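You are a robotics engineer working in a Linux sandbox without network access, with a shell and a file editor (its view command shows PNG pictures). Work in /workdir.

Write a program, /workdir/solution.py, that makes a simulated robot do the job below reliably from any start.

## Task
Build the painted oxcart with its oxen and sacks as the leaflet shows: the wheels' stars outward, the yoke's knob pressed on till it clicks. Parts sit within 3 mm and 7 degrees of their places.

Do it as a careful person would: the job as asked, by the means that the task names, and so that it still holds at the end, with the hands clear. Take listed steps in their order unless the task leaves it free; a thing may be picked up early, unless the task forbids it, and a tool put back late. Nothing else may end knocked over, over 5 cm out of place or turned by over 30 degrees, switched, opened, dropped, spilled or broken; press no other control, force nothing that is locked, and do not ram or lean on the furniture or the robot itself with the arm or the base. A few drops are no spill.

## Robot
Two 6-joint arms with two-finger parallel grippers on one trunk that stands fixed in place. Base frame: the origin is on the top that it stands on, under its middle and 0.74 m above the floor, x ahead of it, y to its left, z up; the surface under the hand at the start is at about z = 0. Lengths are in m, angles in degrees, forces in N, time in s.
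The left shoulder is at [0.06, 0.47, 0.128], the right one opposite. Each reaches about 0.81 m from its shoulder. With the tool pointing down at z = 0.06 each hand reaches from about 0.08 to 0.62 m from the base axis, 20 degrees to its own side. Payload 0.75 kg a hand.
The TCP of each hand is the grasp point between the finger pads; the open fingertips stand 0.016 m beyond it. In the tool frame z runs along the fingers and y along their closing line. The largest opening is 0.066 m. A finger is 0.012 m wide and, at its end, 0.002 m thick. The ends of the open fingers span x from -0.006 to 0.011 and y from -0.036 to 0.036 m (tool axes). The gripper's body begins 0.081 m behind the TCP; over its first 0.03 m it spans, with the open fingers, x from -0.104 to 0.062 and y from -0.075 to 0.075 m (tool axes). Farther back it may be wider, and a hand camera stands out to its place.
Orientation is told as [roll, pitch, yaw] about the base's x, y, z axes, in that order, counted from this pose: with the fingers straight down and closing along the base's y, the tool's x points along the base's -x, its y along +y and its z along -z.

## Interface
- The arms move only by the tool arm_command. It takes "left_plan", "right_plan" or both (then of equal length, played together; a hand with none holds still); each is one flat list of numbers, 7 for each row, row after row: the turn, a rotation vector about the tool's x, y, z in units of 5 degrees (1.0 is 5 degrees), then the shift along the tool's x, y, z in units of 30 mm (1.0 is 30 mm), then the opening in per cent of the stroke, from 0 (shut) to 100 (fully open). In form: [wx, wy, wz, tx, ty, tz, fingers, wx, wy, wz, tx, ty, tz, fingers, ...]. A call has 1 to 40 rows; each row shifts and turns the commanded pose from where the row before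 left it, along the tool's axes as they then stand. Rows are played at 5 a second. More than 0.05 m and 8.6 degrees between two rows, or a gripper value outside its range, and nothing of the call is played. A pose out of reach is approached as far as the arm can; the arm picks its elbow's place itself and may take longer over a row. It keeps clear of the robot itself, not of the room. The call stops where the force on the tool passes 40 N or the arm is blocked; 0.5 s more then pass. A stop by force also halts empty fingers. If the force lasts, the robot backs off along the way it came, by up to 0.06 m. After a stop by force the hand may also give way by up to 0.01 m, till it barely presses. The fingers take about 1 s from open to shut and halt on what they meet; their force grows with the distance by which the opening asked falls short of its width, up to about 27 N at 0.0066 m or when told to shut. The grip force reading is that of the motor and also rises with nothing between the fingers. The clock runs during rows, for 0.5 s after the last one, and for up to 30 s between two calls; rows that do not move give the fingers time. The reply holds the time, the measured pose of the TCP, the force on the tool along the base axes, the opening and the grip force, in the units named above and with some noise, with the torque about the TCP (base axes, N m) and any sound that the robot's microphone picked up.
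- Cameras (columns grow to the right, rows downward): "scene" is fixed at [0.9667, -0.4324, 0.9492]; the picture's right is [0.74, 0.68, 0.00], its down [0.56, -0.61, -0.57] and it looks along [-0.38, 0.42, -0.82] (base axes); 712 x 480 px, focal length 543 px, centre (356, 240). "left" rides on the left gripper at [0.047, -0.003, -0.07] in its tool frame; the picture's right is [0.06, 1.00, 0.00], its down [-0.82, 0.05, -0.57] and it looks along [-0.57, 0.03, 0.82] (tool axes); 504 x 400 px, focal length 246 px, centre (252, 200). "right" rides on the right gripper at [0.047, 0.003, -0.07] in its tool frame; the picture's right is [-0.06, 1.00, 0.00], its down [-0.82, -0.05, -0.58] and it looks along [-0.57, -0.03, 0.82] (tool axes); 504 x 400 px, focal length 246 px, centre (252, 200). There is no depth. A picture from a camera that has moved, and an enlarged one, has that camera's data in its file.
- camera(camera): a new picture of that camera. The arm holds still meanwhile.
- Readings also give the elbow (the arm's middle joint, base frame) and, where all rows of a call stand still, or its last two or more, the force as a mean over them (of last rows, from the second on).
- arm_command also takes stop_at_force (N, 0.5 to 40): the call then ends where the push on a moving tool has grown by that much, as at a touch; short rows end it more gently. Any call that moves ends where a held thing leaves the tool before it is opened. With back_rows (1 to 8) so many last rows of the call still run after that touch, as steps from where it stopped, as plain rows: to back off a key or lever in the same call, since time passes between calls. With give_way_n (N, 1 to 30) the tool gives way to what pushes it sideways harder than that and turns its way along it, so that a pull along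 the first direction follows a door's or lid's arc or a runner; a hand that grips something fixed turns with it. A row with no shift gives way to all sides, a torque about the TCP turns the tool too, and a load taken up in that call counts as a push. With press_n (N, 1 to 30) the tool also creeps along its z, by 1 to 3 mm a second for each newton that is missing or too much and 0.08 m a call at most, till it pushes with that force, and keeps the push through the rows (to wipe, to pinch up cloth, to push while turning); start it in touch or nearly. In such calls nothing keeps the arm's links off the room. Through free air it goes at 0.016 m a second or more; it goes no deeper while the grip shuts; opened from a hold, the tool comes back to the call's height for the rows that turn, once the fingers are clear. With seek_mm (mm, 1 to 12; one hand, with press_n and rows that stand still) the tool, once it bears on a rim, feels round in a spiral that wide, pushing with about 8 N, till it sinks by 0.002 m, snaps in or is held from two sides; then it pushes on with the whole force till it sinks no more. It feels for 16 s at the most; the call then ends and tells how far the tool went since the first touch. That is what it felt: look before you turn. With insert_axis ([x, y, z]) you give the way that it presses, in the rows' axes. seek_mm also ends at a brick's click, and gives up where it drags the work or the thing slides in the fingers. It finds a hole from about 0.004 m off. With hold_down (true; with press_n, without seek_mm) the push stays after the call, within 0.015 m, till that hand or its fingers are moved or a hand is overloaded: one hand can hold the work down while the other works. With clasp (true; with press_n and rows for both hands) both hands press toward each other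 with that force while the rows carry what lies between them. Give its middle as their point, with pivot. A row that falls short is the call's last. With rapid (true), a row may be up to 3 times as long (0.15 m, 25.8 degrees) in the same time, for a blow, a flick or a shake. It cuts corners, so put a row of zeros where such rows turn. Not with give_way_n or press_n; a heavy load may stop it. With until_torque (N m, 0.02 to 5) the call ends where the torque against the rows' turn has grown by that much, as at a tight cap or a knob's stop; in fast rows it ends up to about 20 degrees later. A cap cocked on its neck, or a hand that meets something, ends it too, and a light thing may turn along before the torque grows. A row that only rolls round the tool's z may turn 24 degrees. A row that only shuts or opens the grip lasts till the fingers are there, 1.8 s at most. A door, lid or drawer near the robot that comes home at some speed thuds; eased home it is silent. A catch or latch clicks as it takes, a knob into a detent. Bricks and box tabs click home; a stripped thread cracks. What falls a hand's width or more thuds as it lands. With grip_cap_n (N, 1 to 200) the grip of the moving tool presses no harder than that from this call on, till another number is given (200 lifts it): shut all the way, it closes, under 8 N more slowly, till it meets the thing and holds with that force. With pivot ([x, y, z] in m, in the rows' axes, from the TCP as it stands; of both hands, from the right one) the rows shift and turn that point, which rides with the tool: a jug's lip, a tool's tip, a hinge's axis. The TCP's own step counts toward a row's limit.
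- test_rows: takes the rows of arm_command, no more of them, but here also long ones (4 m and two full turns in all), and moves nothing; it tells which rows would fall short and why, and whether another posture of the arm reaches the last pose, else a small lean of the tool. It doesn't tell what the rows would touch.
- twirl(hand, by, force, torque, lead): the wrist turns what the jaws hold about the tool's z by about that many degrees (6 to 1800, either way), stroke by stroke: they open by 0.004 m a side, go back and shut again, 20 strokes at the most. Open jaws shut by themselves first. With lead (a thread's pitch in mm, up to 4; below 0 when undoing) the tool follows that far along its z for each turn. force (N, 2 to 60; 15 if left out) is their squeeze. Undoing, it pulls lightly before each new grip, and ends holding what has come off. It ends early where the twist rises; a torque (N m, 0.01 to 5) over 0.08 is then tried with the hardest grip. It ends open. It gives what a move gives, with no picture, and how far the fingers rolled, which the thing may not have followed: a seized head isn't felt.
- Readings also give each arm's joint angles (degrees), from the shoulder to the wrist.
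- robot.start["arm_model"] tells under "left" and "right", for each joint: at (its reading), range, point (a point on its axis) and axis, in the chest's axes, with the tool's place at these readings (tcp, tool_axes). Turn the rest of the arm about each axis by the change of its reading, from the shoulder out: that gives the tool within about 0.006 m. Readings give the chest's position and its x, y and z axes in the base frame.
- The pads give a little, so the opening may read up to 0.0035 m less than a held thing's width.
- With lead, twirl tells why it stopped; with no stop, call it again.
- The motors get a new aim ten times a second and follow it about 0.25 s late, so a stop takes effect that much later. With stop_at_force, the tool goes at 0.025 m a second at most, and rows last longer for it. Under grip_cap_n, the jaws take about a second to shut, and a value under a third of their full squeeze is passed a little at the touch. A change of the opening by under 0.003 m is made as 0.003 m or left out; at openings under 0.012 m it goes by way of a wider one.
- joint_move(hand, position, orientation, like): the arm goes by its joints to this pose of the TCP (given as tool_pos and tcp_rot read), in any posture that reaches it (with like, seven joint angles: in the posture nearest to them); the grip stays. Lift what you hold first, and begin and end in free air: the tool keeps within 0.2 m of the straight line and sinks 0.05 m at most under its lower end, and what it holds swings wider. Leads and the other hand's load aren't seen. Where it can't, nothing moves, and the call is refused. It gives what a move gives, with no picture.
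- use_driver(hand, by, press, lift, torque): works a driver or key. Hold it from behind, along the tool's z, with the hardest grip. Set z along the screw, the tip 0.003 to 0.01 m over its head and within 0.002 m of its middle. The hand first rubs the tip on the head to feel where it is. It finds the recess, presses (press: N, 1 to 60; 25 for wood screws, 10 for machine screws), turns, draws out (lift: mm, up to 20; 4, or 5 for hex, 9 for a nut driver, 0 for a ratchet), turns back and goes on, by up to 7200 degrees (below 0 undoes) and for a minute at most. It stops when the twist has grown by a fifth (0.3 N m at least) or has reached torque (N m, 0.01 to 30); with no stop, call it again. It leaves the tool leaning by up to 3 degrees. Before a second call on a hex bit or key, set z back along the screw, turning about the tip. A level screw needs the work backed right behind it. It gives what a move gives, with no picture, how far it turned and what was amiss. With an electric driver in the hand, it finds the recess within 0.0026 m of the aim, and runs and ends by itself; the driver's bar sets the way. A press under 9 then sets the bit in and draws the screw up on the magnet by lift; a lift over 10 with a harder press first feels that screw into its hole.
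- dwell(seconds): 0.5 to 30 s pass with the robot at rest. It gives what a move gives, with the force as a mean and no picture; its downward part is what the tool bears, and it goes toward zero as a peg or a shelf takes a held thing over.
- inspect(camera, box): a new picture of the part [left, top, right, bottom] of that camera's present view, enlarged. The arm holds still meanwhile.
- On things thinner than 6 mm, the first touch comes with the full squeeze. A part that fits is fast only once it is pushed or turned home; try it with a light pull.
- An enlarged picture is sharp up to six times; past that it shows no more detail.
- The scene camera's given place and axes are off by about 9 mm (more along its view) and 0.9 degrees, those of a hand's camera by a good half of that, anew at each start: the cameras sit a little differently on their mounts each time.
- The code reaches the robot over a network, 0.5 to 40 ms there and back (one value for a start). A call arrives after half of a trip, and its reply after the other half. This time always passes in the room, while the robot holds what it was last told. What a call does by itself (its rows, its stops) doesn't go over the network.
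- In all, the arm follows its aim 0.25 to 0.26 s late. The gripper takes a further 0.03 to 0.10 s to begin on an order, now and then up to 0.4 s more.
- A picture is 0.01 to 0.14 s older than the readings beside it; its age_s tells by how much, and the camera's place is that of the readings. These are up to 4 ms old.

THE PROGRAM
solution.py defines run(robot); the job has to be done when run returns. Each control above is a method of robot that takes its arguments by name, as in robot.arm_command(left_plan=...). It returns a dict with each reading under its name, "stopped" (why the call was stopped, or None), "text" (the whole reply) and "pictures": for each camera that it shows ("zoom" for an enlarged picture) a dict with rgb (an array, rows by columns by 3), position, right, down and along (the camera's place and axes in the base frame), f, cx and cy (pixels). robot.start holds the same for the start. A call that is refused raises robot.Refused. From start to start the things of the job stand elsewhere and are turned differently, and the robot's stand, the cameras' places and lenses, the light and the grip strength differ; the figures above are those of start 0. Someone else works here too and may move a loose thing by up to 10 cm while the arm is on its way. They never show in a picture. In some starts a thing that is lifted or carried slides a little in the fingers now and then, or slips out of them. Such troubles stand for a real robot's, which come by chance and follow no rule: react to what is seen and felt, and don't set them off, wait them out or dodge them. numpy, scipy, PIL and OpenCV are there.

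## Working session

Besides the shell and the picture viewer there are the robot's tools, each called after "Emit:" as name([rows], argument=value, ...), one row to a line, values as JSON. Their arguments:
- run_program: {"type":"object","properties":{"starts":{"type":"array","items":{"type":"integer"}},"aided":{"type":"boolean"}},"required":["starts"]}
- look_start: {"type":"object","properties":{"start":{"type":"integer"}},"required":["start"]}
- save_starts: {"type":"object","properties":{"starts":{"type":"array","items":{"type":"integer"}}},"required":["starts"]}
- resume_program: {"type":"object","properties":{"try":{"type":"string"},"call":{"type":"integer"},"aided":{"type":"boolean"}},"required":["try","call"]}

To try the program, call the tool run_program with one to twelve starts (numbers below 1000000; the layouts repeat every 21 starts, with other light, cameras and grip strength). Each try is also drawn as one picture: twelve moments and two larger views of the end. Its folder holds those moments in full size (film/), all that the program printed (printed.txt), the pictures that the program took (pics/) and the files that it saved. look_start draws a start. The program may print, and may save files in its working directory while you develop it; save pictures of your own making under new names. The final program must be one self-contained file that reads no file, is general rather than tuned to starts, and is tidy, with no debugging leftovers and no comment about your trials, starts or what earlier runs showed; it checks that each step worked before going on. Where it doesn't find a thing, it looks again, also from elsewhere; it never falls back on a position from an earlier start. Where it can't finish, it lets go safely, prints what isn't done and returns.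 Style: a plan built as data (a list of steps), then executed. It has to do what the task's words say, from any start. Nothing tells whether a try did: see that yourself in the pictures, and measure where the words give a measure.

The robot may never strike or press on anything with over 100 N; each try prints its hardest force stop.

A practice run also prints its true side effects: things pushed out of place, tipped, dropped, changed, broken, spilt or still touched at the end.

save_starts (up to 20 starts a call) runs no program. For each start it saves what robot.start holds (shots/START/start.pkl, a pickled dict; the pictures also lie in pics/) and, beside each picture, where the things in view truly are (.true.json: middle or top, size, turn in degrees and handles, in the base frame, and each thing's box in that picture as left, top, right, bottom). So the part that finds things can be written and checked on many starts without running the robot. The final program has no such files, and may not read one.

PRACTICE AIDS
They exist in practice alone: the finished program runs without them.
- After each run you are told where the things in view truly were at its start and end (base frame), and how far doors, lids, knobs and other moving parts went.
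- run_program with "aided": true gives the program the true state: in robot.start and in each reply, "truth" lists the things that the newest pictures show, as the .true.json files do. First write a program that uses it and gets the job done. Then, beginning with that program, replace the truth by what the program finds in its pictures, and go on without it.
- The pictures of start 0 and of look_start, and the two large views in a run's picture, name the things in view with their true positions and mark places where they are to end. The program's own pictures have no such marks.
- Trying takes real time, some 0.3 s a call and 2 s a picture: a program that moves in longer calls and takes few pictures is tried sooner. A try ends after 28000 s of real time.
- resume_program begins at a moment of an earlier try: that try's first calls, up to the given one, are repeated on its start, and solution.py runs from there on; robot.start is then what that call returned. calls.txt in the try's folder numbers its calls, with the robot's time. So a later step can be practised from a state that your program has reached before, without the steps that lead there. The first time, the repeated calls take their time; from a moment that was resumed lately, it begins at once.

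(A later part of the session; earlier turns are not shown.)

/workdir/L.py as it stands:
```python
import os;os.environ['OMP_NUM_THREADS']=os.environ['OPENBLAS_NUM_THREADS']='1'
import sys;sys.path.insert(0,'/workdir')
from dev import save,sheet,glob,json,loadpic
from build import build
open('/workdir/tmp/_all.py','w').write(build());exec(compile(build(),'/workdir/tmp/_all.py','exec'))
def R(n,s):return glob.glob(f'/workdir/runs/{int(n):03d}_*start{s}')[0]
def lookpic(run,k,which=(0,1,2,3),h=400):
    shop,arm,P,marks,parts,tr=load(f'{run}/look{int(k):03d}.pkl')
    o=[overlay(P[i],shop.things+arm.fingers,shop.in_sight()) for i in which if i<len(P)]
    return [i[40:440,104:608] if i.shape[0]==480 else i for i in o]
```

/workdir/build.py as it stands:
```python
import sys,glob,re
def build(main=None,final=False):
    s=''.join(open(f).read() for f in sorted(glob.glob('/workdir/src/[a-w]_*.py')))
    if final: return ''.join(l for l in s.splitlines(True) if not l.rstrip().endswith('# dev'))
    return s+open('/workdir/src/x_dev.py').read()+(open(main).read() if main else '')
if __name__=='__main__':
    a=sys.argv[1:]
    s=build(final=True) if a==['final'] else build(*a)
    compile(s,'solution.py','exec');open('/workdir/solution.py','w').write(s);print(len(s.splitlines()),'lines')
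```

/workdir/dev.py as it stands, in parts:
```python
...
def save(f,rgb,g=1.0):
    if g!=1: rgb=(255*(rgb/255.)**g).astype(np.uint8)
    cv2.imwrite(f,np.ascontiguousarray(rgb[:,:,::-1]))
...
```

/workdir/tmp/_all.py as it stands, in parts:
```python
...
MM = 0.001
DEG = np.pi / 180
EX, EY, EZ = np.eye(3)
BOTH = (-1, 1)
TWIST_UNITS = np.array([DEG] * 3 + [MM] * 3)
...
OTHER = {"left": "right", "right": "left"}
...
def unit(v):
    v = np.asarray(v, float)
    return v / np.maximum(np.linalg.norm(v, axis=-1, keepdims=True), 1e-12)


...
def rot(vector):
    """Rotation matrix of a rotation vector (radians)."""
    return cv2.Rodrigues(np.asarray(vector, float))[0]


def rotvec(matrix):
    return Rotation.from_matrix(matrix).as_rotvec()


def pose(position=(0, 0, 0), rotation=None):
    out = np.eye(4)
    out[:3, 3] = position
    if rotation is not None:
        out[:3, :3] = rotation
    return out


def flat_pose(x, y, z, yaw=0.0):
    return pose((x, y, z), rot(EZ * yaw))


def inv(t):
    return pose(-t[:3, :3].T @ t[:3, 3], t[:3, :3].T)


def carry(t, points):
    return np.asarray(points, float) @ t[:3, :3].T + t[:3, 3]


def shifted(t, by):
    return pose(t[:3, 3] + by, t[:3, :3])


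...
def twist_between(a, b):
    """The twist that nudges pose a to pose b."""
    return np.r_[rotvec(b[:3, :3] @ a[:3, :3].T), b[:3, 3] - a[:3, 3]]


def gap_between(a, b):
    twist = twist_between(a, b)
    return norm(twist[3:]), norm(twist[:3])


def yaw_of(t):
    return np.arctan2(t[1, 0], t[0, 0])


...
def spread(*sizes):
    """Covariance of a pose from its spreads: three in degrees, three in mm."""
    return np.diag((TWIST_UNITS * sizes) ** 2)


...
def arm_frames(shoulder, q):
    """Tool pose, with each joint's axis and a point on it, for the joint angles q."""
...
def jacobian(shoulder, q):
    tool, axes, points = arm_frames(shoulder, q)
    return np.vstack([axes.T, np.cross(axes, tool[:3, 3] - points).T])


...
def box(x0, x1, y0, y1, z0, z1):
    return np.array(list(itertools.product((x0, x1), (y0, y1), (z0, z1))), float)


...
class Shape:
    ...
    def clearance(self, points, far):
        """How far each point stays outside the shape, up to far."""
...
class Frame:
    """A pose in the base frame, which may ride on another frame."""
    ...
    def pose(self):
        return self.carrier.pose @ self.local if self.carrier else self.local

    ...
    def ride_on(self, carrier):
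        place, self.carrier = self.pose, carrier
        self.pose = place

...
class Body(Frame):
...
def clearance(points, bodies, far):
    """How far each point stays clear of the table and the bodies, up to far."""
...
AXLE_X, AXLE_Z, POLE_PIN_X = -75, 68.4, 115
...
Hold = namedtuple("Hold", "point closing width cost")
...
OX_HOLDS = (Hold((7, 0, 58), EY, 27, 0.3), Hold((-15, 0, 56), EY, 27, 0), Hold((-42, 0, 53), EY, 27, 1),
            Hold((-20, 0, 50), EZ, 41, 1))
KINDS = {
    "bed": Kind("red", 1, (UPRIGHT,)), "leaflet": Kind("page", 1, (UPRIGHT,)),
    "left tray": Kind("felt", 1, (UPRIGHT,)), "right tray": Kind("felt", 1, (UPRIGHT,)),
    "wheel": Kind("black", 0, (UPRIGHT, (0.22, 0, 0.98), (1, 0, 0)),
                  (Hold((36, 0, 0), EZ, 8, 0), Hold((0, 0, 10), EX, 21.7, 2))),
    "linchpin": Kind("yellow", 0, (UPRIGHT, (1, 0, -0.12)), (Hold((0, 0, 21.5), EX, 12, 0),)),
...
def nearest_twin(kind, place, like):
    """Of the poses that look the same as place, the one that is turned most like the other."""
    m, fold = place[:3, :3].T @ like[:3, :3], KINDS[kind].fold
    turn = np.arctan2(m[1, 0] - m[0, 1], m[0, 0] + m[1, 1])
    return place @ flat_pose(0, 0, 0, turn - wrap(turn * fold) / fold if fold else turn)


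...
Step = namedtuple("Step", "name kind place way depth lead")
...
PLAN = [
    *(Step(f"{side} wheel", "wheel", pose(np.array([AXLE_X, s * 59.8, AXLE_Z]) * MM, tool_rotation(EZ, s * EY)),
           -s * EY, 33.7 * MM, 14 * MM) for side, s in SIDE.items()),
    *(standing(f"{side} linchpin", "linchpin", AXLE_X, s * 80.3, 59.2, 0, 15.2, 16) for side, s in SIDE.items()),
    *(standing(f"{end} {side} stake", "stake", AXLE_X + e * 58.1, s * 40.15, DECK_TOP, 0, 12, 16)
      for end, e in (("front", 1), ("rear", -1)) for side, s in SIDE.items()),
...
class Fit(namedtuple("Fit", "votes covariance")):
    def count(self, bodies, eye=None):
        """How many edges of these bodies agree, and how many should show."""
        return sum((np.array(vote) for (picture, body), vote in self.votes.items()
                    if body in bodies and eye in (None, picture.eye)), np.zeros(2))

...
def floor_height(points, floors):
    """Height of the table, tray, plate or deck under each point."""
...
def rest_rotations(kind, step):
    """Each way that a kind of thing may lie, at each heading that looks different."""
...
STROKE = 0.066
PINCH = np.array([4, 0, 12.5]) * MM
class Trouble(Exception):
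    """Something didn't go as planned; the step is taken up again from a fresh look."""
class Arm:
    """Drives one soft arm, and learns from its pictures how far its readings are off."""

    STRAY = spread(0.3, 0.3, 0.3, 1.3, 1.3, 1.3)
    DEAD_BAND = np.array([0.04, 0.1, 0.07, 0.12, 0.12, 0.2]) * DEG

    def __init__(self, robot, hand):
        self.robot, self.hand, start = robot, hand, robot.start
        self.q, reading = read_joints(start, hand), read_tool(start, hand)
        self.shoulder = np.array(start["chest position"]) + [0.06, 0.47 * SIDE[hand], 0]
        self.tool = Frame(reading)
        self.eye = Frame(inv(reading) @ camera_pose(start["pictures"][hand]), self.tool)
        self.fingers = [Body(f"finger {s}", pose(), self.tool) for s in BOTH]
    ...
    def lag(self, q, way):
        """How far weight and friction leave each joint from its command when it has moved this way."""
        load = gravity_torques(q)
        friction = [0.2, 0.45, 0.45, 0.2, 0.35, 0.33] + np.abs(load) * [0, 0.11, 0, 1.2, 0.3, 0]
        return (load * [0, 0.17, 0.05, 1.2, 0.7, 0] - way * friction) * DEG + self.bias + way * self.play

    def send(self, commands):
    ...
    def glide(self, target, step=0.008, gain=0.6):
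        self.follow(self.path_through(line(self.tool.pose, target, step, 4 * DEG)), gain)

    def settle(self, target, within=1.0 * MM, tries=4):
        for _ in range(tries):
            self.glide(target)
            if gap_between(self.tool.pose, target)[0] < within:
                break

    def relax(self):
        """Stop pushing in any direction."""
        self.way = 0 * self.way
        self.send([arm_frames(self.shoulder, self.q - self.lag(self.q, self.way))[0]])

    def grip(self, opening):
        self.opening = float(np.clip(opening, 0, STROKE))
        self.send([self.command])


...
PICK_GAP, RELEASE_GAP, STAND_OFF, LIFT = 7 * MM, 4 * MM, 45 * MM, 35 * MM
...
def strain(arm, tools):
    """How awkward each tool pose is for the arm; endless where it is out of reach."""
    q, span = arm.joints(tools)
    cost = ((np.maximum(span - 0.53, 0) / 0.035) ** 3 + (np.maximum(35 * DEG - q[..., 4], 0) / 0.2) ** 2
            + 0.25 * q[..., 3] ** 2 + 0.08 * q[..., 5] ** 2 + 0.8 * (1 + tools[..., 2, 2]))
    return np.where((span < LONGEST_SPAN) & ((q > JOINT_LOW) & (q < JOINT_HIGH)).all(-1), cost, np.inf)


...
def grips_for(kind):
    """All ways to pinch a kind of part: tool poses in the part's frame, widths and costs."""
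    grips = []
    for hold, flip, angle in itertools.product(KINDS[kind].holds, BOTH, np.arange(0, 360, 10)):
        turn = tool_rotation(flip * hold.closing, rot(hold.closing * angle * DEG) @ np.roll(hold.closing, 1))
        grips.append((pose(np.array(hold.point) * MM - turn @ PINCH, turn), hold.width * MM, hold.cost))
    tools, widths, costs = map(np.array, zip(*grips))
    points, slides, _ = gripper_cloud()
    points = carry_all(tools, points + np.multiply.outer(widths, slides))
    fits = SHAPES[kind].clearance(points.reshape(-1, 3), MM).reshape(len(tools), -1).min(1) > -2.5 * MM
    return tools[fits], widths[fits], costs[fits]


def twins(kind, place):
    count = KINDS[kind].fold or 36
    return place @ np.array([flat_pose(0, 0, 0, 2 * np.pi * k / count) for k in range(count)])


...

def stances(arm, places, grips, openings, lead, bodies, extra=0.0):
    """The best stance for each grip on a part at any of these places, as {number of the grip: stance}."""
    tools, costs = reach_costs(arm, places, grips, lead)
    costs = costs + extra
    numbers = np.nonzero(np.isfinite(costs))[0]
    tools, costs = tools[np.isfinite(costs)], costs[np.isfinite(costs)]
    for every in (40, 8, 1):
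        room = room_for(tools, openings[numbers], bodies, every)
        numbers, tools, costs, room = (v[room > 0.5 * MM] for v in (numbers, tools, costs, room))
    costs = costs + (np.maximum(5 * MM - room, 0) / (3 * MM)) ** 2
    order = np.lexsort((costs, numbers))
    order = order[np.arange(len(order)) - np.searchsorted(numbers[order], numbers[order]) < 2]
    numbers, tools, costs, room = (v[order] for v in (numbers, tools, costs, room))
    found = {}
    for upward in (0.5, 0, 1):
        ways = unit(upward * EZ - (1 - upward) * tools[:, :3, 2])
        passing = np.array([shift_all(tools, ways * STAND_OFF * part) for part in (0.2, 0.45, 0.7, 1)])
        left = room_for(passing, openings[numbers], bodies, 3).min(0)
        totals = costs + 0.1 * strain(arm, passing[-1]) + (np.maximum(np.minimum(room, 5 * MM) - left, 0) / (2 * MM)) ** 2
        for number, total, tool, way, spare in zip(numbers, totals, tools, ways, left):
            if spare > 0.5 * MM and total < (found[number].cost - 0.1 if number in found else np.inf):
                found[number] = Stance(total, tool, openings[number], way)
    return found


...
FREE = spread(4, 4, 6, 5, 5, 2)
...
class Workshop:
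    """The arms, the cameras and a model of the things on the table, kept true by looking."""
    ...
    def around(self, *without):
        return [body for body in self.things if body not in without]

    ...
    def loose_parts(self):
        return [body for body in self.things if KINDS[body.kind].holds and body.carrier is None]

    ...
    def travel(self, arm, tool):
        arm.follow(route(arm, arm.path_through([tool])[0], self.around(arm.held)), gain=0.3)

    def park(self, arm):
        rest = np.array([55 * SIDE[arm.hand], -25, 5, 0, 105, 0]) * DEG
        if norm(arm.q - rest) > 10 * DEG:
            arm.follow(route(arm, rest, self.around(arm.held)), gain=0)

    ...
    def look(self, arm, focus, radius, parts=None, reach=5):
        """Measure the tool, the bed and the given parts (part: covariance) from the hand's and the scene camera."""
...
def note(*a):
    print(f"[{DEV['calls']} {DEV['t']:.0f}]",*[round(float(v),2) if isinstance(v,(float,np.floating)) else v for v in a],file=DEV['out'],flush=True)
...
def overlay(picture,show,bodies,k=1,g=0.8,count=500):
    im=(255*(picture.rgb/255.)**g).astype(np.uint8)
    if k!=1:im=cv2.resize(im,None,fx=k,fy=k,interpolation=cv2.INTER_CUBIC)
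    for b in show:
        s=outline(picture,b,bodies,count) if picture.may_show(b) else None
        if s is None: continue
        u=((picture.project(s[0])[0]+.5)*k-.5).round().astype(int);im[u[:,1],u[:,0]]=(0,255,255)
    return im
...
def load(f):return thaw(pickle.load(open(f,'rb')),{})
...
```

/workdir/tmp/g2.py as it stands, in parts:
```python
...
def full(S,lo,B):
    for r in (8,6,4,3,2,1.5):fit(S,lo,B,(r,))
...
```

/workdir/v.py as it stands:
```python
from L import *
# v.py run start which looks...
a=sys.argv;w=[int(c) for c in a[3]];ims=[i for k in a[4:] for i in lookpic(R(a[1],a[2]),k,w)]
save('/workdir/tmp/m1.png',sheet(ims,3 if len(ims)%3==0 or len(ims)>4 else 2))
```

Emit:
run_program(starts=[0,3,13], aided=true)

```text
start 0: the program ran to its end; ended at 118 s after 92 calls; force stops 0; side effects: none; picture: runs/010_start0/film.png
truly, at the start (base frame, m): oxcart bed middle [0.479, 0.026, 0.056], turned 89.0 degrees; oxcart wheel middle [0.415, -0.359, 0.061], turned -89.0 degrees; linchpin middle [0.392, -0.241, 0.025], turned 144.0 degrees; grooved stake middle [0.52, -0.295, 0.045], turned 90.0 degrees; grooved stake middle [0.52, -0.235, 0.045], turned 90.0 degrees; cart side middle [0.415, -0.285, 0.034], turned -180.0 degrees; cart gate middle [0.375, -0.185, 0.04], turned 90.0 degrees; toy coffee sack middle [0.535, -0.181, 0.044], turned 7.0 degrees; white ox middle [0.651, -0.147, 0.05], turned 1.0 degrees; oxcart wheel middle [0.427, 0.467, 0.061], turned -91.0 degrees; linchpin middle [0.413, 0.316, 0.025], turned 91.0 degrees; grooved stake middle [0.528, 0.398, 0.045], turned 87.0 degrees; grooved stake middle [0.525, 0.338, 0.045], turned 87.0 degrees; cart side middle [0.423, 0.394, 0.034], turned 177.0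 degrees; cart gate middle [0.377, 0.296, 0.04], turned 87.0 degrees; toy coffee sack middle [0.417, 0.157, 0.023], turned -178.0 degrees
truly, at the end (base frame, m): oxcart bed middle [0.479, 0.026, 0.056], turned 89.0 degrees; oxcart wheel middle [0.415, -0.359, 0.061], turned -89.0 degrees; linchpin middle [0.392, -0.241, 0.025], turned 144.0 degrees; grooved stake middle [0.52, -0.295, 0.045], turned 90.0 degrees; grooved stake middle [0.52, -0.235, 0.045], turned 90.0 degrees; cart side middle [0.415, -0.285, 0.034], turned -180.0 degrees; cart gate middle [0.375, -0.185, 0.04], turned 90.0 degrees; toy coffee sack middle [0.535, -0.181, 0.044], turned 7.0 degrees; white ox middle [0.651, -0.147, 0.05], turned 1.0 degrees; oxcart wheel middle [0.427, 0.467, 0.061], turned -91.0 degrees; linchpin middle [0.413, 0.316, 0.025], turned 91.0 degrees; grooved stake middle [0.528, 0.398, 0.045], turned 87.0 degrees; grooved stake middle [0.525, 0.338, 0.045], turned 87.0 degrees; cart side middle [0.423, 0.394, 0.034], turned 177.0 degrees; cart gate middle [0.377, 0.296, 0.04], turned 87.0 degrees; toy coffee sack middle [0.417, 0.157, 0.023], turned -178.0 degrees

start 3: the program ran to its end; ended at 123 s after 100 calls; force stops 0; side effects: none; picture: runs/010_start3/film.png
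truly, at the start (base frame, m): oxcart bed middle [0.505, -0.018, 0.056], turned 91.0 degrees; oxcart wheel middle [0.415, -0.408, 0.061], turned -91.0 degrees; linchpin middle [0.339, -0.376, 0.015], turned 36.0 degrees; grooved stake middle [0.52, -0.345, 0.045], turned 90.0 degrees; grooved stake middle [0.52, -0.285, 0.045], turned 90.0 degrees; cart side middle [0.415, -0.335, 0.034], turned -180.0 degrees; cart gate middle [0.375, -0.235, 0.04], turned 90.0 degrees; toy coffee sack middle [0.469, -0.178, 0.044], turned 6.0 degrees; white ox middle [0.569, -0.187, 0.05], turned -130.0 degrees; oxcart wheel middle [0.434, 0.414, 0.061], turned -92.0 degrees; linchpin middle [0.451, 0.23, 0.025], turned -103.0 degrees; grooved stake middle [0.535, 0.345, 0.045], turned 87.0 degrees; grooved stake middle [0.532, 0.285, 0.045], turned 87.0 degrees; cart side middle [0.43, 0.341, 0.034], turned 177.0 degrees; cart gate middle [0.384, 0.243, 0.04], turned 87.0 degrees; toy coffee sack middle [0.612, 0.288, 0.044], turned -93.0 degrees
truly, at the end (base frame, m): oxcart bed middle [0.505, -0.018, 0.056], turned 91.0 degrees; oxcart wheel middle [0.415, -0.408, 0.061], turned -91.0 degrees; linchpin middle [0.339, -0.376, 0.015], turned 36.0 degrees; grooved stake middle [0.52, -0.345, 0.045], turned 90.0 degrees; grooved stake middle [0.52, -0.285, 0.045], turned 90.0 degrees; cart side middle [0.415, -0.335, 0.034], turned -180.0 degrees; cart gate middle [0.375, -0.235, 0.04], turned 90.0 degrees; toy coffee sack middle [0.469, -0.178, 0.044], turned 6.0 degrees; white ox middle [0.569, -0.187, 0.05], turned -130.0 degrees; oxcart wheel middle [0.434, 0.414, 0.061], turned -92.0 degrees; linchpin middle [0.451, 0.23, 0.025], turned -103.0 degrees; grooved stake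 middle [0.535, 0.345, 0.045], turned 87.0 degrees; grooved stake middle [0.532, 0.285, 0.045], turned 87.0 degrees; cart side middle [0.43, 0.341, 0.034], turned 177.0 degrees; cart gate middle [0.384, 0.243, 0.04], turned 87.0 degrees; toy coffee sack middle [0.612, 0.288, 0.044], turned -93.0 degrees

start 13: the program ran to its end; ended at 107 s after 87 calls; force stops 0; side effects: none; picture: runs/010_start13/film.png
truly, at the start (base frame, m): oxcart bed middle [0.525, 0.039, 0.056], turned -108.0 degrees; oxcart wheel middle [0.465, -0.359, 0.061], turned -91.0 degrees; linchpin middle [0.617, -0.285, 0.025], turned -136.0 degrees; grooved stake middle [0.57, -0.295, 0.045], turned 90.0 degrees; grooved stake middle [0.57, -0.235, 0.045], turned 90.0 degrees; cart side middle [0.465, -0.285, 0.034], turned -180.0 degrees; cart gate middle [0.425, -0.185, 0.04], turned 90.0 degrees; toy coffee sack middle [0.484, -0.217, 0.044], turned -137.0 degrees; white ox middle [0.662, -0.189, 0.05], turned -87.0 degrees; oxcart wheel middle [0.465, 0.459, 0.061], turned -92.0 degrees; linchpin middle [0.481, 0.207, 0.015], turned 156.0 degrees; grooved stake middle [0.57, 0.395, 0.045], turned 90.0 degrees; grooved stake middle [0.57, 0.335, 0.045], turned 90.0 degrees; cart side middle [0.465, 0.385, 0.034], turned 180.0 degrees; cart gate middle [0.425, 0.285, 0.04], turned 90.0 degrees; toy coffee sack middle [0.64, 0.44, 0.044], turned -69.0 degrees
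truly, at the end (base frame, m): oxcart bed middle [0.525, 0.039, 0.056], turned -108.0 degrees; oxcart wheel middle [0.465, -0.359, 0.061], turned -90.0 degrees; linchpin middle [0.617, -0.285, 0.025], turned -136.0 degrees; grooved stake middle [0.57, -0.295, 0.045], turned 90.0 degrees; grooved stake middle [0.57, -0.235, 0.045], turned 90.0 degrees; cart side middle [0.465, -0.285, 0.034], turned 180.0 degrees; cart gate middle [0.425, -0.185, 0.04], turned 90.0 degrees; toy coffee sack middle [0.527, -0.158, 0.044], turned -134.0 degrees; white ox middle [0.662, -0.189, 0.05], turned -87.0 degrees; oxcart wheel middle [0.465, 0.459, 0.061], turned -92.0 degrees; linchpin middle [0.481, 0.207, 0.015], turned 156.0 degrees; grooved stake middle [0.57, 0.395, 0.045], turned 90.0 degrees; grooved stake middle [0.57, 0.335, 0.045], turned 90.0 degrees; cart side middle [0.465, 0.385, 0.034], turned 180.0 degrees; cart gate middle [0.425, 0.285, 0.04], turned 90.0 degrees; toy coffee sack middle [0.64, 0.44, 0.044], turned -69.0 degrees
```

```bash
cd /workdir; cat runs/010_start0/out.txt; grep -v spot runs/010_start3/out.txt;  grep -h spot runs/010_start{3,13}/out.txt | cut -d' ' -f4- | tr '\n' ';'; cat runs/010_start0/calls.txt | head -8; ./py v.py 10 0 123 2 4
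```

```text
[2 9] [0.19 0.66 0.33]
[4 19] [ 0.19 -0.65  0.33]
[6 19] spot bed scene 0.73
[7 19] spot left tray scene 0.62
[8 19] spot right tray scene 0.68
[12 19] spot leaflet scene 0.97
[14 19] spot white ox scene 0.85
[15 19] spot black ox scene 0.78
[16 19] spot yoke scene 0.91
[17 19] spot sack scene 0.57
[22 19] spot sack scene 0.46
[23 19] spot linchpin scene 0.81
[24 19] spot linchpin scene 0.85
[25 19] spot knob scene 0.86
[25 19] surveyed 32.57 []
[32 36] mount left 0.9 [ 51.47  -4.84 -77.22]
[36 36] bearings [0.77]
[36 36] look1 left dtool [-5.49  0.95 -1.9   0.65 -2.13 -0.23] share 0.85 0.82
[41 42] look2 left dtool [ 0.73 -0.09 -0.08  6.11 -1.96 -0.25] share 0.89 0.83
[46 49] look3 left dtool [ 0.62 -0.51  0.08 -2.62 -2.5   0.81] share 0.78 0.83
[51 57] look4 left dtool [-0.1  -0.28  0.04  0.44  0.24 -1.46] share 0.83 0.83
[56 62] look5 left dtool [ 0.33 -0.03 -0.    0.01 -1.01 -0.52] share 0.68 0.82
[56 62] [ 1.43  0.32 -0.18 -4.31 -0.14  3.09] [-0.1  -0.08  0.03 -0.22  1.13  0.5 ] [ 0.07 -0.17  0.19 -0.51  0.28 -0.39]
[65 83] mount right 0.9 [ 43.73   1.47 -57.78]
[69 83] bearings [0.75]
[69 83] look6 right dtool [ 2.9  -3.62 -2.79 -2.54  6.42 -2.28] share 0.79 0.77
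[74 89] look7 right dtool [ 0.68 -0.73 -0.07 -3.03 -3.41  0.05] share 0.84 0.83
[79 98] look8 right dtool [ 0.77  0.48  0.07  2.43  0.27 -0.84] share 0.81 0.75
[84 103] look9 right dtool [-0.03  0.43 -0.33  1.32 -1.04 -0.83] share 0.75 0.85
[89 108] look10 right dtool [-0.43 -0.22  0.12  0.12 -0.14 -0.88] share 0.95 0.84
[89 108] [-0.51 -0.15 -0.34  1.3  -4.16  1.89] [ -0.12  -0.04  -0.01 -16.1   -2.54  -3.05] [-0.25 -0.05  0.12 -0.76 -0.21 -0.08]
[92 118] end 110.44
[3 11] [0.19 0.65 0.33]
[5 21] [ 0.19 -0.66  0.33]
[33 21] surveyed 41.78 ['linchpin']
[40 40] mount left 0.87 [ 55.55  -6.12 -77.76]
[44 40] bearings [0.78]
[44 40] look1 left dtool [ -0.58  -1.84   0.18   5.51 -19.22  -0.81] share 0.78 0.8
[49 46] look2 left dtool [-0.53 -1.25  0.68  9.04  1.95 -0.64] share 0.79 0.9
[54 54] look3 left dtool [-0.26  0.52  0.06  0.53 -1.31  0.2 ] share 0.81 0.76
[59 60] look4 left dtool [-0.58 -0.27  0.09  1.16  0.72 -0.06] share 0.74 0.9
[64 63] look5 left dtool [ 0.19 -0.04  0.14 -0.98  0.2   1.19] share 0.78 0.9
[64 63] [ 0.6  -0.62  0.54  0.02 -2.23  0.27] [  0.09  -0.     0.01  -0.49 -20.07  -1.41] [ 0.1   0.17  0.02 -0.63 -0.68  0.39]
[73 83] mount right 0.77 [ 49.72   2.66 -69.58]
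[77 83] bearings [0.45 0.81]
[77 83] look6 right dtool [ -2.79  -2.22  -0.08  17.96 -14.11  -0.3 ] share 0.84 0.9
[82 90] look7 right dtool [  0.86   0.07   0.12 -12.38  -4.42  -2.38] share 0.79 0.9
[87 98] look8 right dtool [-0.77  0.42  0.41 -0.01  3.78 -0.44] share 0.82 0.9
[92 104] look9 right dtool [ 0.23  0.08 -0.1   0.67 -0.54 -1.73] share 0.8 0.91
[97 112] look10 right dtool [-0.49  0.56 -0.3   1.81  1.05  0.55] share 0.59 0.91
[97 112] [ 1.91  0.21 -0.5  -3.08 -0.62  1.91] [ -0.17  -0.08   0.04  14.8  -19.3   -1.59] [-0.15 -0.29  0.12 -0.2   0.12  0.34]
[100 123] end 129.59
bed scene 0.59;left tray scene 0.63;right tray scene 0.52;leaflet scene 0.97;white ox scene 0.86;black ox scene 0.65;yoke scene 0.91;sack scene 0.55;sack scene 0.35;linchpin scene 0.95;linchpin scene 0.0;knob scene 0.91;bed scene 0.78;left tray scene 0.58;right tray scene 0.58;leaflet scene 0.94;white ox scene 0.89;black ox scene 0.88;yoke scene 0.91;sack scene 0.72;sack scene 0.63;linchpin scene 0.83;linchpin scene 0.93;knob scene 0.94;1 1.1 s arm_command
2 9.3 s arm_command
3 10.7 s arm_command
4 19.3 s arm_command
5 19.3 s camera
6 19.5 s inspect
7 19.9 s inspect
8 20.1 s inspect
```

View /workdir/tmp/m1.png

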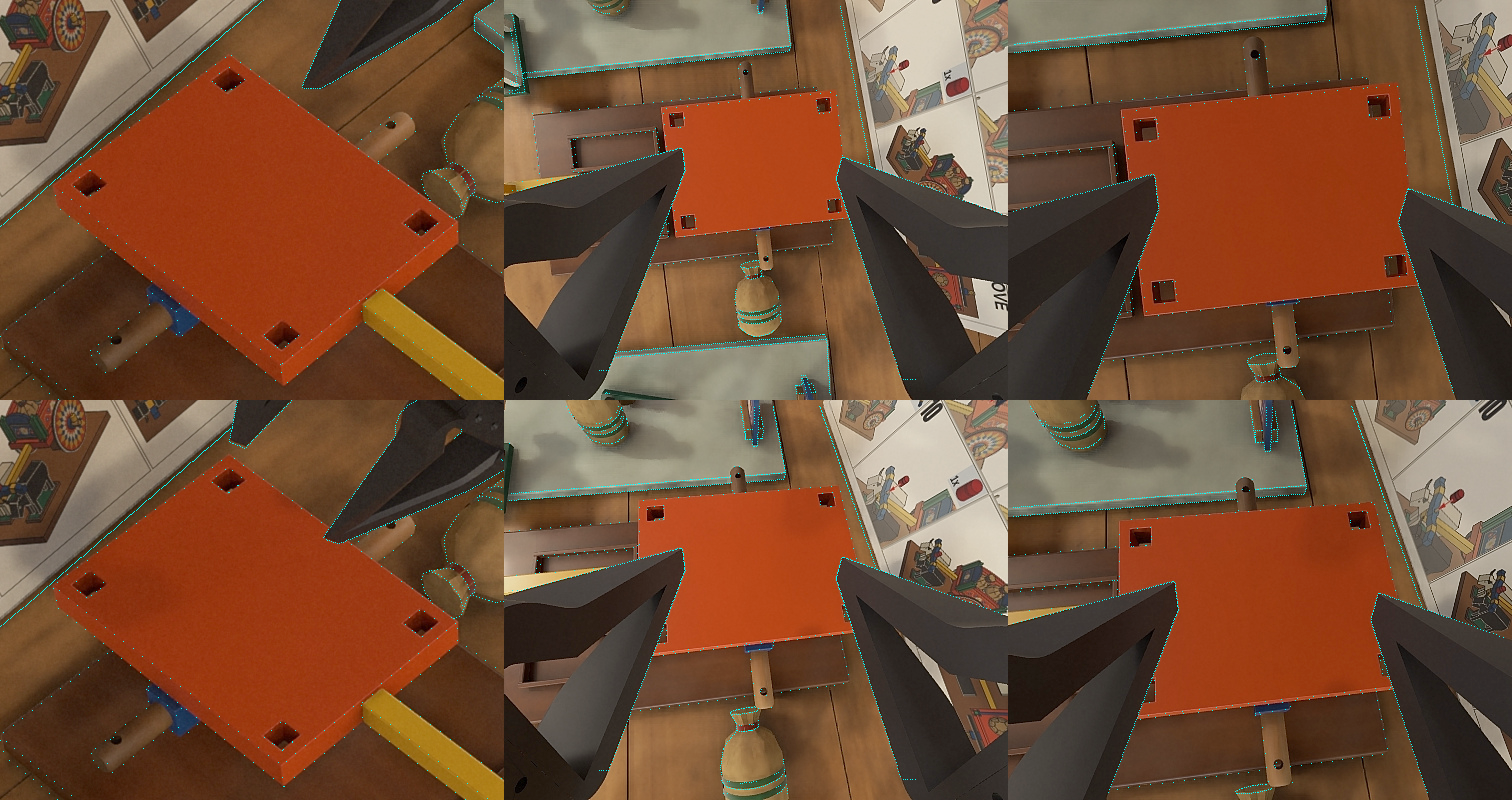

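```bash
cd /workdir
cat > tmp/t2.py <<'EOF'
from L import *
for n in (0,3,13):
    shop=load(R(10,n)+'/state.pkl')[0];l=[b for b in shop.things if b.kind=='leaflet'][0];print(l.pose[:3,3]-shop.bed.pose[:3,3],yaw_of(l.pose)/DEG)
for n in range(20):
    class Rb: start=pickle.load(open(f'shots/{n}/start.pkl','rb'))
    shop=Workshop(Rb());t=json.load(open(f'shots/{n}/pics/000_scene.true.json'))['things'][0]
    c=t['centre'];B=[Body('bed',flat_pose(c[0],c[1],0,(t['yaw']-90)*DEG)),Body('leaflet',flat_pose(c[0]-.2,c[1],0))];o=f"{n:2d} {c[0]:.3f} {c[1]:6.3f} {t['yaw']-90:4.0f} "
    for s in PLAN:
        g,w,c=grips_for(s.kind);T=B[0].pose@s.place;B.append(Body(s.kind,T));r=[]
        for arm in shop.arms.values():
            f=stances(arm,twins(s.kind,T),g,w+2*RELEASE_GAP,-s.way*(s.depth+s.lead),B);r.append(min([x.cost+c[k] for k,x in f.items()],default=99))
        if 'left' in s.name:r=r[:1]
        if 'right' in s.name:r=r[1:]
        o+=' '+s.kind[0]+''.join('X' if v==99 else str(min(9,int(v))) for v in r)
    print(o)
EOF
time ./py tmp/t2.py
```

```text
[-0.21 -0.03 -0.  ] 4.123765852265603
[-0.21  0.03 -0.  ] 4.3113346885236
[-0.19  0.1  -0.  ] -7.365663159789366
 0 0.479  0.026   -1  w0 w0 l0 l0 s0 s0 s0 s0 s0 s0 g01 g00 s12 s12 wXX bXX y67 k12
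 1 0.512 -0.006   -2  w0 w0 l0 l0 s0 s0 s0 s0 s0 s0 g21 g00 s22 s22 wXX bXX yX9 k43
 2 0.494  0.015   -3  w0 w0 l0 l0 s0 s0 s0 s0 s0 s0 g11 g00 s22 s12 wXX bXX yX7 k23
 3 0.505 -0.018    1  w0 w0 l0 l0 s0 s0 s0 s0 s0 s0 g11 g00 s22 s21 wXX bXX yXX k42
 4 0.476  0.036   -3  w0 w0 l0 l0 s0 s0 s0 s0 s0 s0 g01 g00 s12 s12 wXX b6X y66 k13
 5 0.478  0.020 -186  w2 wX lX lX s1 s2 sX sX s3 sX g21 gXX s22 s23 w0X b21 y00 k00
 6 0.497  0.018    1  w0 w0 l0 l0 s0 s0 s0 s0 s0 s0 g11 g00 s22 s12 wXX bXX y7X k23
 7 0.489  0.018   -2  w0 w0 l0 l0 s0 s0 s0 s0 s0 s0 g11 g00 s22 s12 wXX bXX y97 k22
 8 0.435  0.067 -181  w1 wX lX lX s0 s2 s3 sX s1 sX g02 g4X s22 s23 w0X b02 y00 k00
 9 0.532 -0.032   -2  w0 w0 l0 l0 s1 s0 s0 s0 s0 s0 g51 g00 s22 s21 wXX bXX yXX kX3
10 0.498 -0.014    3  w0 w0 l0 l0 s0 s0 s0 s0 s0 s0 g11 g00 s22 s21 wXX bXX y8X k32
11 0.553  0.109    2  w0 w1 l0 l0 s0 s6 s0 s0 s0 s5 g1X g02 s13 s13 wXX bXX yXX k2X
12 0.498  0.082    2  w0 w0 l0 l0 s0 s1 s0 s0 s0 s2 g05 g01 s12 s12 wXX b3X y4X k1X
13 0.525  0.039 -198  w1 wX lX lX s0 s4 sX sX s2 sX gX2 gXX s23 s54 w0X b0X y00 k00
14 0.471 -0.019 -169  wX w1 lX lX s1 s1 s9 sX sX s2 g12 g7X s22 s32 w21 bX0 y00 k00
15 0.494  0.006   -7  w0 w0 l0 l0 s0 s0 s0 s0 s0 s0 g21 g00 s22 s12 wXX bXX yX5 k32
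16 0.547 -0.018    0  w0 w0 l0 l0 s1 s0 s0 s0 s0 s0 g52 g00 s22 s22 wXX bXX yXX kX5
17 0.503  0.015    3  w0 w0 l0 l0 s0 s0 s0 s0 s0 s0 g12 g00 s22 s12 wXX bXX y7X k24
18 0.494 -0.004   -5  w0 w0 l0 l0 s0 s0 s0 s0 s0 s0 g11 g00 s22 s11 wXX bXX yX5 k32
19 0.543  0.062   -6  w0 w1 l0 l0 s0 s1 s0 s0 s0 s5 g25 g01 s22 s12 wXX bXX yXX k3X
real	0m14.699s
user	0m14.052s
sys	0m0.530s
```

```bash
cd /workdir && cat > ed.py <<'EOF'
def sub(f,a,b):
    f='/workdir/src/'+[x for x in __import__('os').listdir('/workdir/src') if x.startswith(f+'_')][0]
    s=open(f).read(); assert s.count(a)==1,(f,a,s.count(a)); open(f,'w').write(s.replace(a,b))
def cut(f,a,b,new):
    """replace from the start of a up to the start of b (None: end)"""
    f='/workdir/src/'+[x for x in __import__('os').listdir('/workdir/src') if x.startswith(f+'_')][0]
    s=open(f).read(); assert s.count(a)==1,(f,a,s.count(a)); i=s.index(a); j=s.index(b,i+len(a)) if b else len(s); open(f,'w').write(s[:i]+new+s[j:])
EOF
./py - <<'EOF'
from ed import *
sub('c','''            Hold((-20, 0, 50), EZ, 41, 1))''','''            *(Hold((-20, 0, 50), unit((-4 * s, 27, 38 * s)), 48, 1) for s in BOTH), Hold((-20, 0, 50), EZ, 41, 1))''')
sub('g','''rot(hold.closing * angle * DEG) @ np.roll(hold.closing, 1))''','''rot(hold.closing * angle * DEG) @ np.eye(3)[abs(hold.closing).argmin()])''')
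sub('g','lead, bodies, extra=0.0):','lead, bodies):')
sub('g','''    costs = costs + extra
''','')
sub('f','''    DEAD_BAND =''','''    STIFFNESS = np.array([43, 265, 227, 78, 37, 10.4])
    DEAD_BAND =''')
sub('f','''    def relax(self):''','''    def lean(self, force, point):
        """Bear with this force on what the hand touches at this point."""
        rates = jacobian(self.shoulder, self.q + self.offsets[:6])
        torques = np.r_[np.cross(point - self.tool.pose[:3, 3], force), force] @ rates
        self.way = np.clip(torques / self.STIFFNESS / self.DEAD_BAND, -1, 1)
        self.send([arm_frames(self.shoulder, self.q - self.lag(self.q, self.way) + torques / self.STIFFNESS)[0]])

    def relax(self):''')
cut('f','''        self.way = 0 * self.way
        self.send([arm_frames''','''    def grip''','''        self.lean(np.zeros(3), np.zeros(3))

''')
EOF
cat > src/i_move.py <<'EOF'


# ---------------------------------------------------------------- choosing the next move

# A move takes a part in one stance and sets it down in another, where the step says.
Move = namedtuple("Move", "cost arm part step width pick put")
NO_MOVE = Move(np.inf, *[None] * 6)
DETOUR = 3.0


def cheapest(moves):
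    return min([NO_MOVE, *moves], key=lambda move: move.cost)


class Planner:
    """Works out which arm takes which part by which grip, with a stop on the table where no one grip will do."""

    def __init__(self, shop):
        self.shop = shop

    def lead_of(self, step):
        return self.shop.bed.pose[:3, :3] @ step.way * -(step.depth + step.lead)

    def options(self, part, place, gap, lead):
        """For each arm, its stances for the part at this place."""
        grips, widths, _ = grips_for(part.kind)
        bodies, openings = self.shop.around(part) + [Body(part.kind, place)], np.minimum(widths + 2 * gap, STROKE)
        return {arm: stances(arm, twins(part.kind, place), grips, openings, lead, bodies) for arm in self.shop.arms.values()}

    def picks(self, part, place):
        return self.options(part, place, PICK_GAP, LIFT * EZ)

    def puts(self, part, step):
        return self.options(part, self.shop.bed.pose @ step.place, RELEASE_GAP, self.lead_of(step))

    @staticmethod
    def paired(part, step, picks, puts):
        _, widths, costs = grips_for(part.kind)
        return cheapest(Move(picks[arm][n].cost + puts[arm][n].cost + costs[n], arm, part, step, widths[n],
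                             picks[arm][n], puts[arm][n]) for arm in picks for n in picks[arm].keys() & puts[arm].keys())

    def free_places(self, part, keep_clear=()):
        """Poses in which the part would rest flat, well away from everything else."""
        spots = np.array(list(itertools.product(np.arange(0.3, 0.6, 0.03), np.arange(-0.45, 0.5, 0.025), [0.03])))
        others, places = self.shop.around(part) + list(keep_clear), []
        for rest, turn in rest_rotations(part.kind, 20):
            if rest != (part.kind in ("linchpin", "stake", "side", "gate")):
                continue
            points = part.shape.points @ turn.T
            foot = np.unique((part.shape.skin(6 * MM) @ turn.T / 0.01 * [1, 1, 0]).round(), axis=0)
            foot = np.unique((foot[:, None] + box(-1, 1, -1, 1, 0, 0)).reshape(-1, 3), axis=0) * 0.01 + spots[:, None]
            levels = floor_height(foot, self.shop.floors)
            foot[..., 2] = levels + 3 * MM
            room = clearance(np.array([foot + EZ * z for z in (0, 0.02, 0.045, 0.07)]), others, 2 * MM).min((0, 2))
            places += [pose((*spot[:2], level.max() - points[:, 2].min()), turn)
                       for spot, level, free in zip(spots, levels, room) if free > MM and np.ptp(level) < MM]
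        return np.array(places).reshape(-1, 4, 4)

    def stop_at(self, part, place):
        return Step("a stop on the table", part.kind, inv(self.shop.bed.pose) @ place, -EZ, 0, 30 * MM)

    def by_way_of_table(self, part, picks, puts=None, keep_clear=()):
        """The move to a free place from which the part can be taken on to one of the puts."""
        places, (grips, _, grip_costs) = self.free_places(part, keep_clear), grips_for(part.kind)
        turns = twins(part.kind, pose())[::1 if KINDS[part.kind].fold else 3]

        def least(options):
            costs = [np.full(len(places), np.inf)]
            for arm, found in options.items():
                costs += [strain(arm, places[:, None] @ turns @ grips[n]).min(1) + stance.cost + grip_costs[n]
                          for n, stance in found.items()]
            return np.min(costs, 0)

        bounds, best = least(picks) + (least(puts) if puts else 0), NO_MOVE
        for k in np.argsort(bounds)[:40]:
            if bounds[k] + 0.7 > best.cost or not np.isfinite(bounds[k]):
                break
            stop = self.stop_at(part, places[k])
            move = self.paired(part, stop, picks, self.puts(part, stop))
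            onward = self.paired(part, None, self.picks(part, places[k]), puts).cost if puts else 0
            best = cheapest([best, move._replace(cost=move.cost + onward)])
        return best

    def next_move(self, step):
        parts = [part for part in self.shop.loose_parts() if part.kind == step.kind]
        goal, lead = self.shop.bed.pose @ step.place, self.lead_of(step)
        sweep = [Body(step.kind, shifted(goal, lead * share)) for share in np.linspace(0, 1, 6)]
        for other in self.shop.loose_parts():
            skin = carry(other.pose, other.shape.skin(5 * MM))
            if other not in parts and clearance(skin[skin[:, 2] > 6 * MM], sweep, 6 * MM).min(initial=1) < 5 * MM:
                wheel_zone = Body("bed", self.shop.bed.pose @ flat_pose(AXLE_X * MM, 0, 0, np.pi / 2))
                return self.by_way_of_table(other, self.picks(other, other.pose), keep_clear=sweep + [wheel_zone])
        choices = [(part, self.picks(part, part.pose), self.puts(part, step)) for part in parts]
        direct = cheapest(self.paired(part, step, picks, puts) for part, picks, puts in choices)
        if direct.cost < DETOUR + 2:
            return direct
        detour = cheapest(self.by_way_of_table(*choice) for choice in choices)
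        return direct if direct.cost <= detour.cost + DETOUR else detour
EOF
cat > src/j_work.py <<'EOF'


# ---------------------------------------------------------------- carrying out a move

IN_HAND = spread(4, 4, 4, 2, 2, 2)


class Handling:
    """One arm takes one part and sets it where a step says."""

    def __init__(self, shop, move):
        self.shop, self.move, self.arm, self.part, self.step = shop, move, move.arm, move.part, move.step
        self.grip = inv(self.part.pose) @ move.pick.tool
        self.goal = Frame(inv(shop.bed.pose) @ move.put.tool @ inv(self.grip), shop.bed)

    @property
    def way(self):
        return self.shop.bed.pose[:3, :3] @ self.step.way

    def aim(self, back, aside=0.0):
        """The tool pose that holds the part this far before its place."""
        return shifted(self.goal.pose, aside - self.way * back) @ inv(self.part.local)

    def to_go(self):
        return (self.goal.pose[:3, 3] - self.part.pose[:3, 3]) @ self.way

    def off_line(self):
        return self.part.pose[:3, 3] + self.way * self.to_go() - self.goal.pose[:3, 3]

    def watch(self, doubt, reach=5):
        """Measure the part together with the tool and the bed."""
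        part, before = self.part, self.part.local
        result = self.shop.look(self.arm, part.middle, part.shape.radius + 0.015, {part: doubt}, reach)
        part.local = nearest_twin(part.kind, part.local, before)
        if result.share([part]) < 0.25:
            raise Trouble(f"the {part.kind} isn't where it should be")

    def take(self):
        arm, part, pick = self.arm, self.part, self.move.pick
        self.shop.park(self.shop.arms[OTHER[arm.hand]])
        arm.opening = pick.opening
        self.shop.travel(arm, shifted(pick.tool, pick.way_out * STAND_OFF))
        for share in (0.4, 0):
            self.watch(FREE)
            arm.glide(shifted(part.pose @ self.grip, pick.way_out * STAND_OFF * (share + 0.3)))
            arm.glide(shifted(part.pose @ self.grip, pick.way_out * STAND_OFF * share), 4 * MM)
        arm.settle(part.pose @ self.grip)
        note("grasp miss", twist_between(part.pose @ self.grip, arm.tool.pose) / TWIST_UNITS)  # dev
        arm.grip(0)
        note("width", arm.width / MM, self.move.width / MM)  # dev
        part.ride_on(arm.tool)
        part.local = shifted(part.local, -EY * carry(part.local @ self.grip, PINCH)[1])
        arm.held = part
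        start = arm.tool.pose
        for height in (0.2, 0.45, 1):
            arm.glide(shifted(start, EZ * LIFT * height), 4 * MM)
        self.watch(FREE)
        note("in hand", twist_between(inv(self.grip), part.local) / TWIST_UNITS)  # dev

    def feed(self, aside):
        """Go in by small steps till the part is home or goes no further."""
        arm, stalls = self.arm, 0
        while stalls < 3 and self.to_go() > -0.5 * MM:
            left = self.to_go()
            stride = 2 * MM if abs(left - self.step.depth) < 5 * MM or left < 5 * MM else 4 * MM
            arm.glide(self.aim(left - stride - 1.5 * MM * stalls, aside), 2 * MM, 0.5 * (left - stride > self.step.depth))
            stalls = stalls + 1 if left - self.to_go() < 0.6 * MM else 0
            note("  feed", self.to_go() / MM, self.off_line() / MM, rotvec(self.part.pose[:3, :3] @ self.goal.pose[:3, :3].T) / DEG)  # dev

    def set_in(self):
        arm, step = self.arm, self.step
        self.shop.travel(arm, self.aim(step.depth + step.lead))
        self.watch(IN_HAND)
        for back in np.linspace(step.lead, 6 * MM, 2 + int(step.lead / 0.015)):
            arm.glide(self.aim(step.depth + back))
        across = np.linalg.svd(self.way[None])[2][1:]
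        self.watch(IN_HAND, 2.5)
        for attempt in range(12):
            turn = 2.4 * attempt
            aside = 0.2 * MM * max(attempt - 2, 0) ** 0.5 * np.array([np.cos(turn), np.sin(turn)]) @ across
            self.feed(aside)
            self.watch(IN_HAND, 2.5)
            note("try", attempt, self.to_go() / MM, self.off_line() / MM, "in hand", twist_between(inv(self.grip), self.part.local) / TWIST_UNITS)  # dev
            if self.to_go() < 1.5 * MM:
                return
            arm.glide(self.aim(self.to_go() + 5 * MM), 3 * MM, 0.3)
        raise Trouble(f"the {self.part.kind} doesn't go in")

    def let_go(self):
        arm, part, put = self.arm, self.part, self.move.put
        arm.relax()
        part.ride_on(None)
        arm.held, start = None, arm.tool.pose
        arm.grip(put.opening)
        for share in (0.2, 0.5, 1):
            arm.glide(shifted(start, put.way_out * STAND_OFF * share), 5 * MM)
        self.watch(IN_HAND)
        note("left at", twist_between(self.goal.local, inv(self.shop.bed.pose) @ part.pose) / TWIST_UNITS)  # dev
EOF
./py - <<'EOF'
from ed import *
sub('f','''        for _ in range(tries):
            self.glide(target)
            if gap_between(self.tool.pose, target)[0] < within:
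                break
''','''        for _ in range(tries):
            if gap_between(self.tool.pose, target)[0] > within:
                self.glide(target)
''')
EOF
cat > tmp/t3.py <<'EOF'
from L import *
for f in sys.argv[1:]:
    shop=load(f+'/state.pkl')[0];P=Planner(shop);o=f[-8:];t=time.time()
    for s in PLAN:
        for k in range(4):
            m=P.next_move(s)
            if m.arm is None:
                o+=f' {s.name}:X';b=Body(s.kind,s.place,shop.bed);shop.things.append(b);break
            m.part.pose=shop.bed.pose@m.step.place;o+=f" {m.part.kind[:2]}{m.arm.hand[0].upper()}{m.cost:.0f}"+('' if m.step is s else f'>({m.part.pose[0,3]:.2f},{m.part.pose[1,3]:.2f})')
            if m.step is s:m.part.ride_on(shop.bed);break
    print(o,round(time.time()-t))
EOF
time ./py tmp/t3.py runs/010*
```

```text
0_start0 saL4>(0.45,0.25) whL0 whR1 liL1 liR1 stL1 stR1 stL0 stR0 siL1 siR2 gaL2 gaR1 saL3 saR3 white ox:X black ox:X yoke:X knL4 10
_start13 whL2 right wheel:X liR2 liL5 stR2 stL1 stR4 rear right stake:X left side:X siL7 gaR8 rear gate:X saL4 saR5 whR7>(0.36,-0.05) whL4 blL8>(0.30,0.45) blL1 yoR1 knL1 32
0_start3 left wheel:X whR0 liL0 right linchpin:X stL2 stR1 stL0 stR0 siL2 siR1 gaR3 gaL1 saR3 saL3 white ox:X black ox:X yoke:X knL6 9Traceback (most recent call last):
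  File "<stdin>", line 2, in <module>
  File "/workdir/ed.py", line 3, in sub
    s=open(f).read(); assert s.count(a)==1,(f,a,s.count(a)); open(f,'w').write(s.replace(a,b))
                             ^^^^^^^^^^^^^
AssertionError: ('/workdir/src/c_paint.py', '            Hold((-20, 0, 50), EZ, 41, 1))', 0)

real	0m51.693s
user	0m44.621s
sys	0m6.466s
```

```bash
cd /workdir && cat src/c_paint.py >> src/b_shape.py && rm src/c_paint.py && ./py - <<'EOF'
from ed import *
sub('c','''            Hold((-20, 0, 50), EZ, 41, 1))''','''            *(Hold((-20, 0, 50), unit((-1.5 * s, 27, 38 * s)), 48, 1) for s in BOTH), Hold((-20, 0, 50), EZ, 41, 1))''')
sub('g','''rot(hold.closing * angle * DEG) @ np.roll(hold.closing, 1))''','''rot(hold.closing * angle * DEG)[abs(hold.closing).argmin()])''')
sub('g','lead, bodies, extra=0.0):','lead, bodies):')
sub('g','''    costs = costs + extra
''','')
sub('f','''    DEAD_BAND =''','''    STIFFNESS = np.array([43, 265, 227, 78, 37, 10.4])
    DEAD_BAND =''')
cut('f','''    def relax(self):''','''    def grip''','''    def lean(self, force, point):
        """Bear with this force on what the hand touches at this point."""
        rates = jacobian(self.shoulder, self.q + self.offsets[:6])
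        torques = np.r_[np.cross(point - self.tool.pose[:3, 3], force), force] @ rates
        self.way = np.clip(torques / self.STIFFNESS / self.DEAD_BAND, -1, 1)
        self.send([arm_frames(self.shoulder, self.q - self.lag(self.q, self.way) + torques / self.STIFFNESS)[0]])

    def relax(self):
        self.lean(np.zeros(3), np.zeros(3))

''')
EOF
cat > tmp/t4.py <<'EOF'
from L import *
shop,pic,tr=load(sys.argv[1]+'/state.pkl');P=Planner(shop)
for b in shop.loose_parts():
    print(b.kind,b.middle,round(yaw_of(b.pose)/DEG),round(np.arccos(b.pose[2,2])/DEG),[(len(f),round(min([s.cost for s in f.values()],default=99),1)) for f in P.picks(b,b.pose).values()])
for s in PLAN[:2]:print(s.name,[(len(f),round(min([s.cost for s in f.values()],default=99),1)) for f in P.puts(Body(s.kind),s).values()])
save('tmp/m1.png',overlay(pic,shop.things,shop.things,2))
EOF
./py tmp/t4.py runs/010_start3 | sed 's/np.float64//g'
```

```text
side [0.44 0.33 0.03] -2 0 [(44, (0.0)), (0, 99)]
gate [0.39 0.23 0.04] 88 0 [(48, (0.1)), (0, 99)]
wheel [0.44 0.4  0.06] 178 90 [(45, (0.0)), (0, 99)]
stake [0.54 0.33 0.04] -2 0 [(70, (0.0)), (0, 99)]
stake [0.54 0.27 0.04] -2 0 [(76, (0.0)), (0, 99)]
side [ 0.43 -0.35  0.03] 1 0 [(0, 99), (44, (0.0))]
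gate [ 0.39 -0.25  0.04] 91 0 [(0, 99), (36, (0.1))]
wheel [ 0.43 -0.43  0.06] 1 90 [(0, 99), (56, (0.0))]
stake [ 0.54 -0.36  0.04] 1 0 [(0, 99), (68, (0.0))]
stake [ 0.54 -0.3   0.04] 1 0 [(0, 99), (74, (0.0))]
white ox [ 0.58 -0.2   0.05] 141 0 [(0, 99), (23, (0.9))]
black ox [0.52 0.09 0.02] 2 92 [(0, 99), (0, 99)]
yoke [ 0.64 -0.39  0.02] 53 0 [(0, 99), (63, (0.1))]
sack [ 0.48 -0.19  0.05] -3 0 [(0, 99), (52, (0.0))]
sack [0.62 0.28 0.05] 0 1 [(50, (0.1)), (0, 99)]
linchpin [0.46 0.22 0.03] 0 1 [(24, (0.0)), (0, 99)]
knob [0.62 0.38 0.02] 1 1 [(24, (0.2)), (0, 99)]
left wheel [(29, (0.5)), (8, (2.6))]
right wheel [(0, 99), (28, (0.3))]
```

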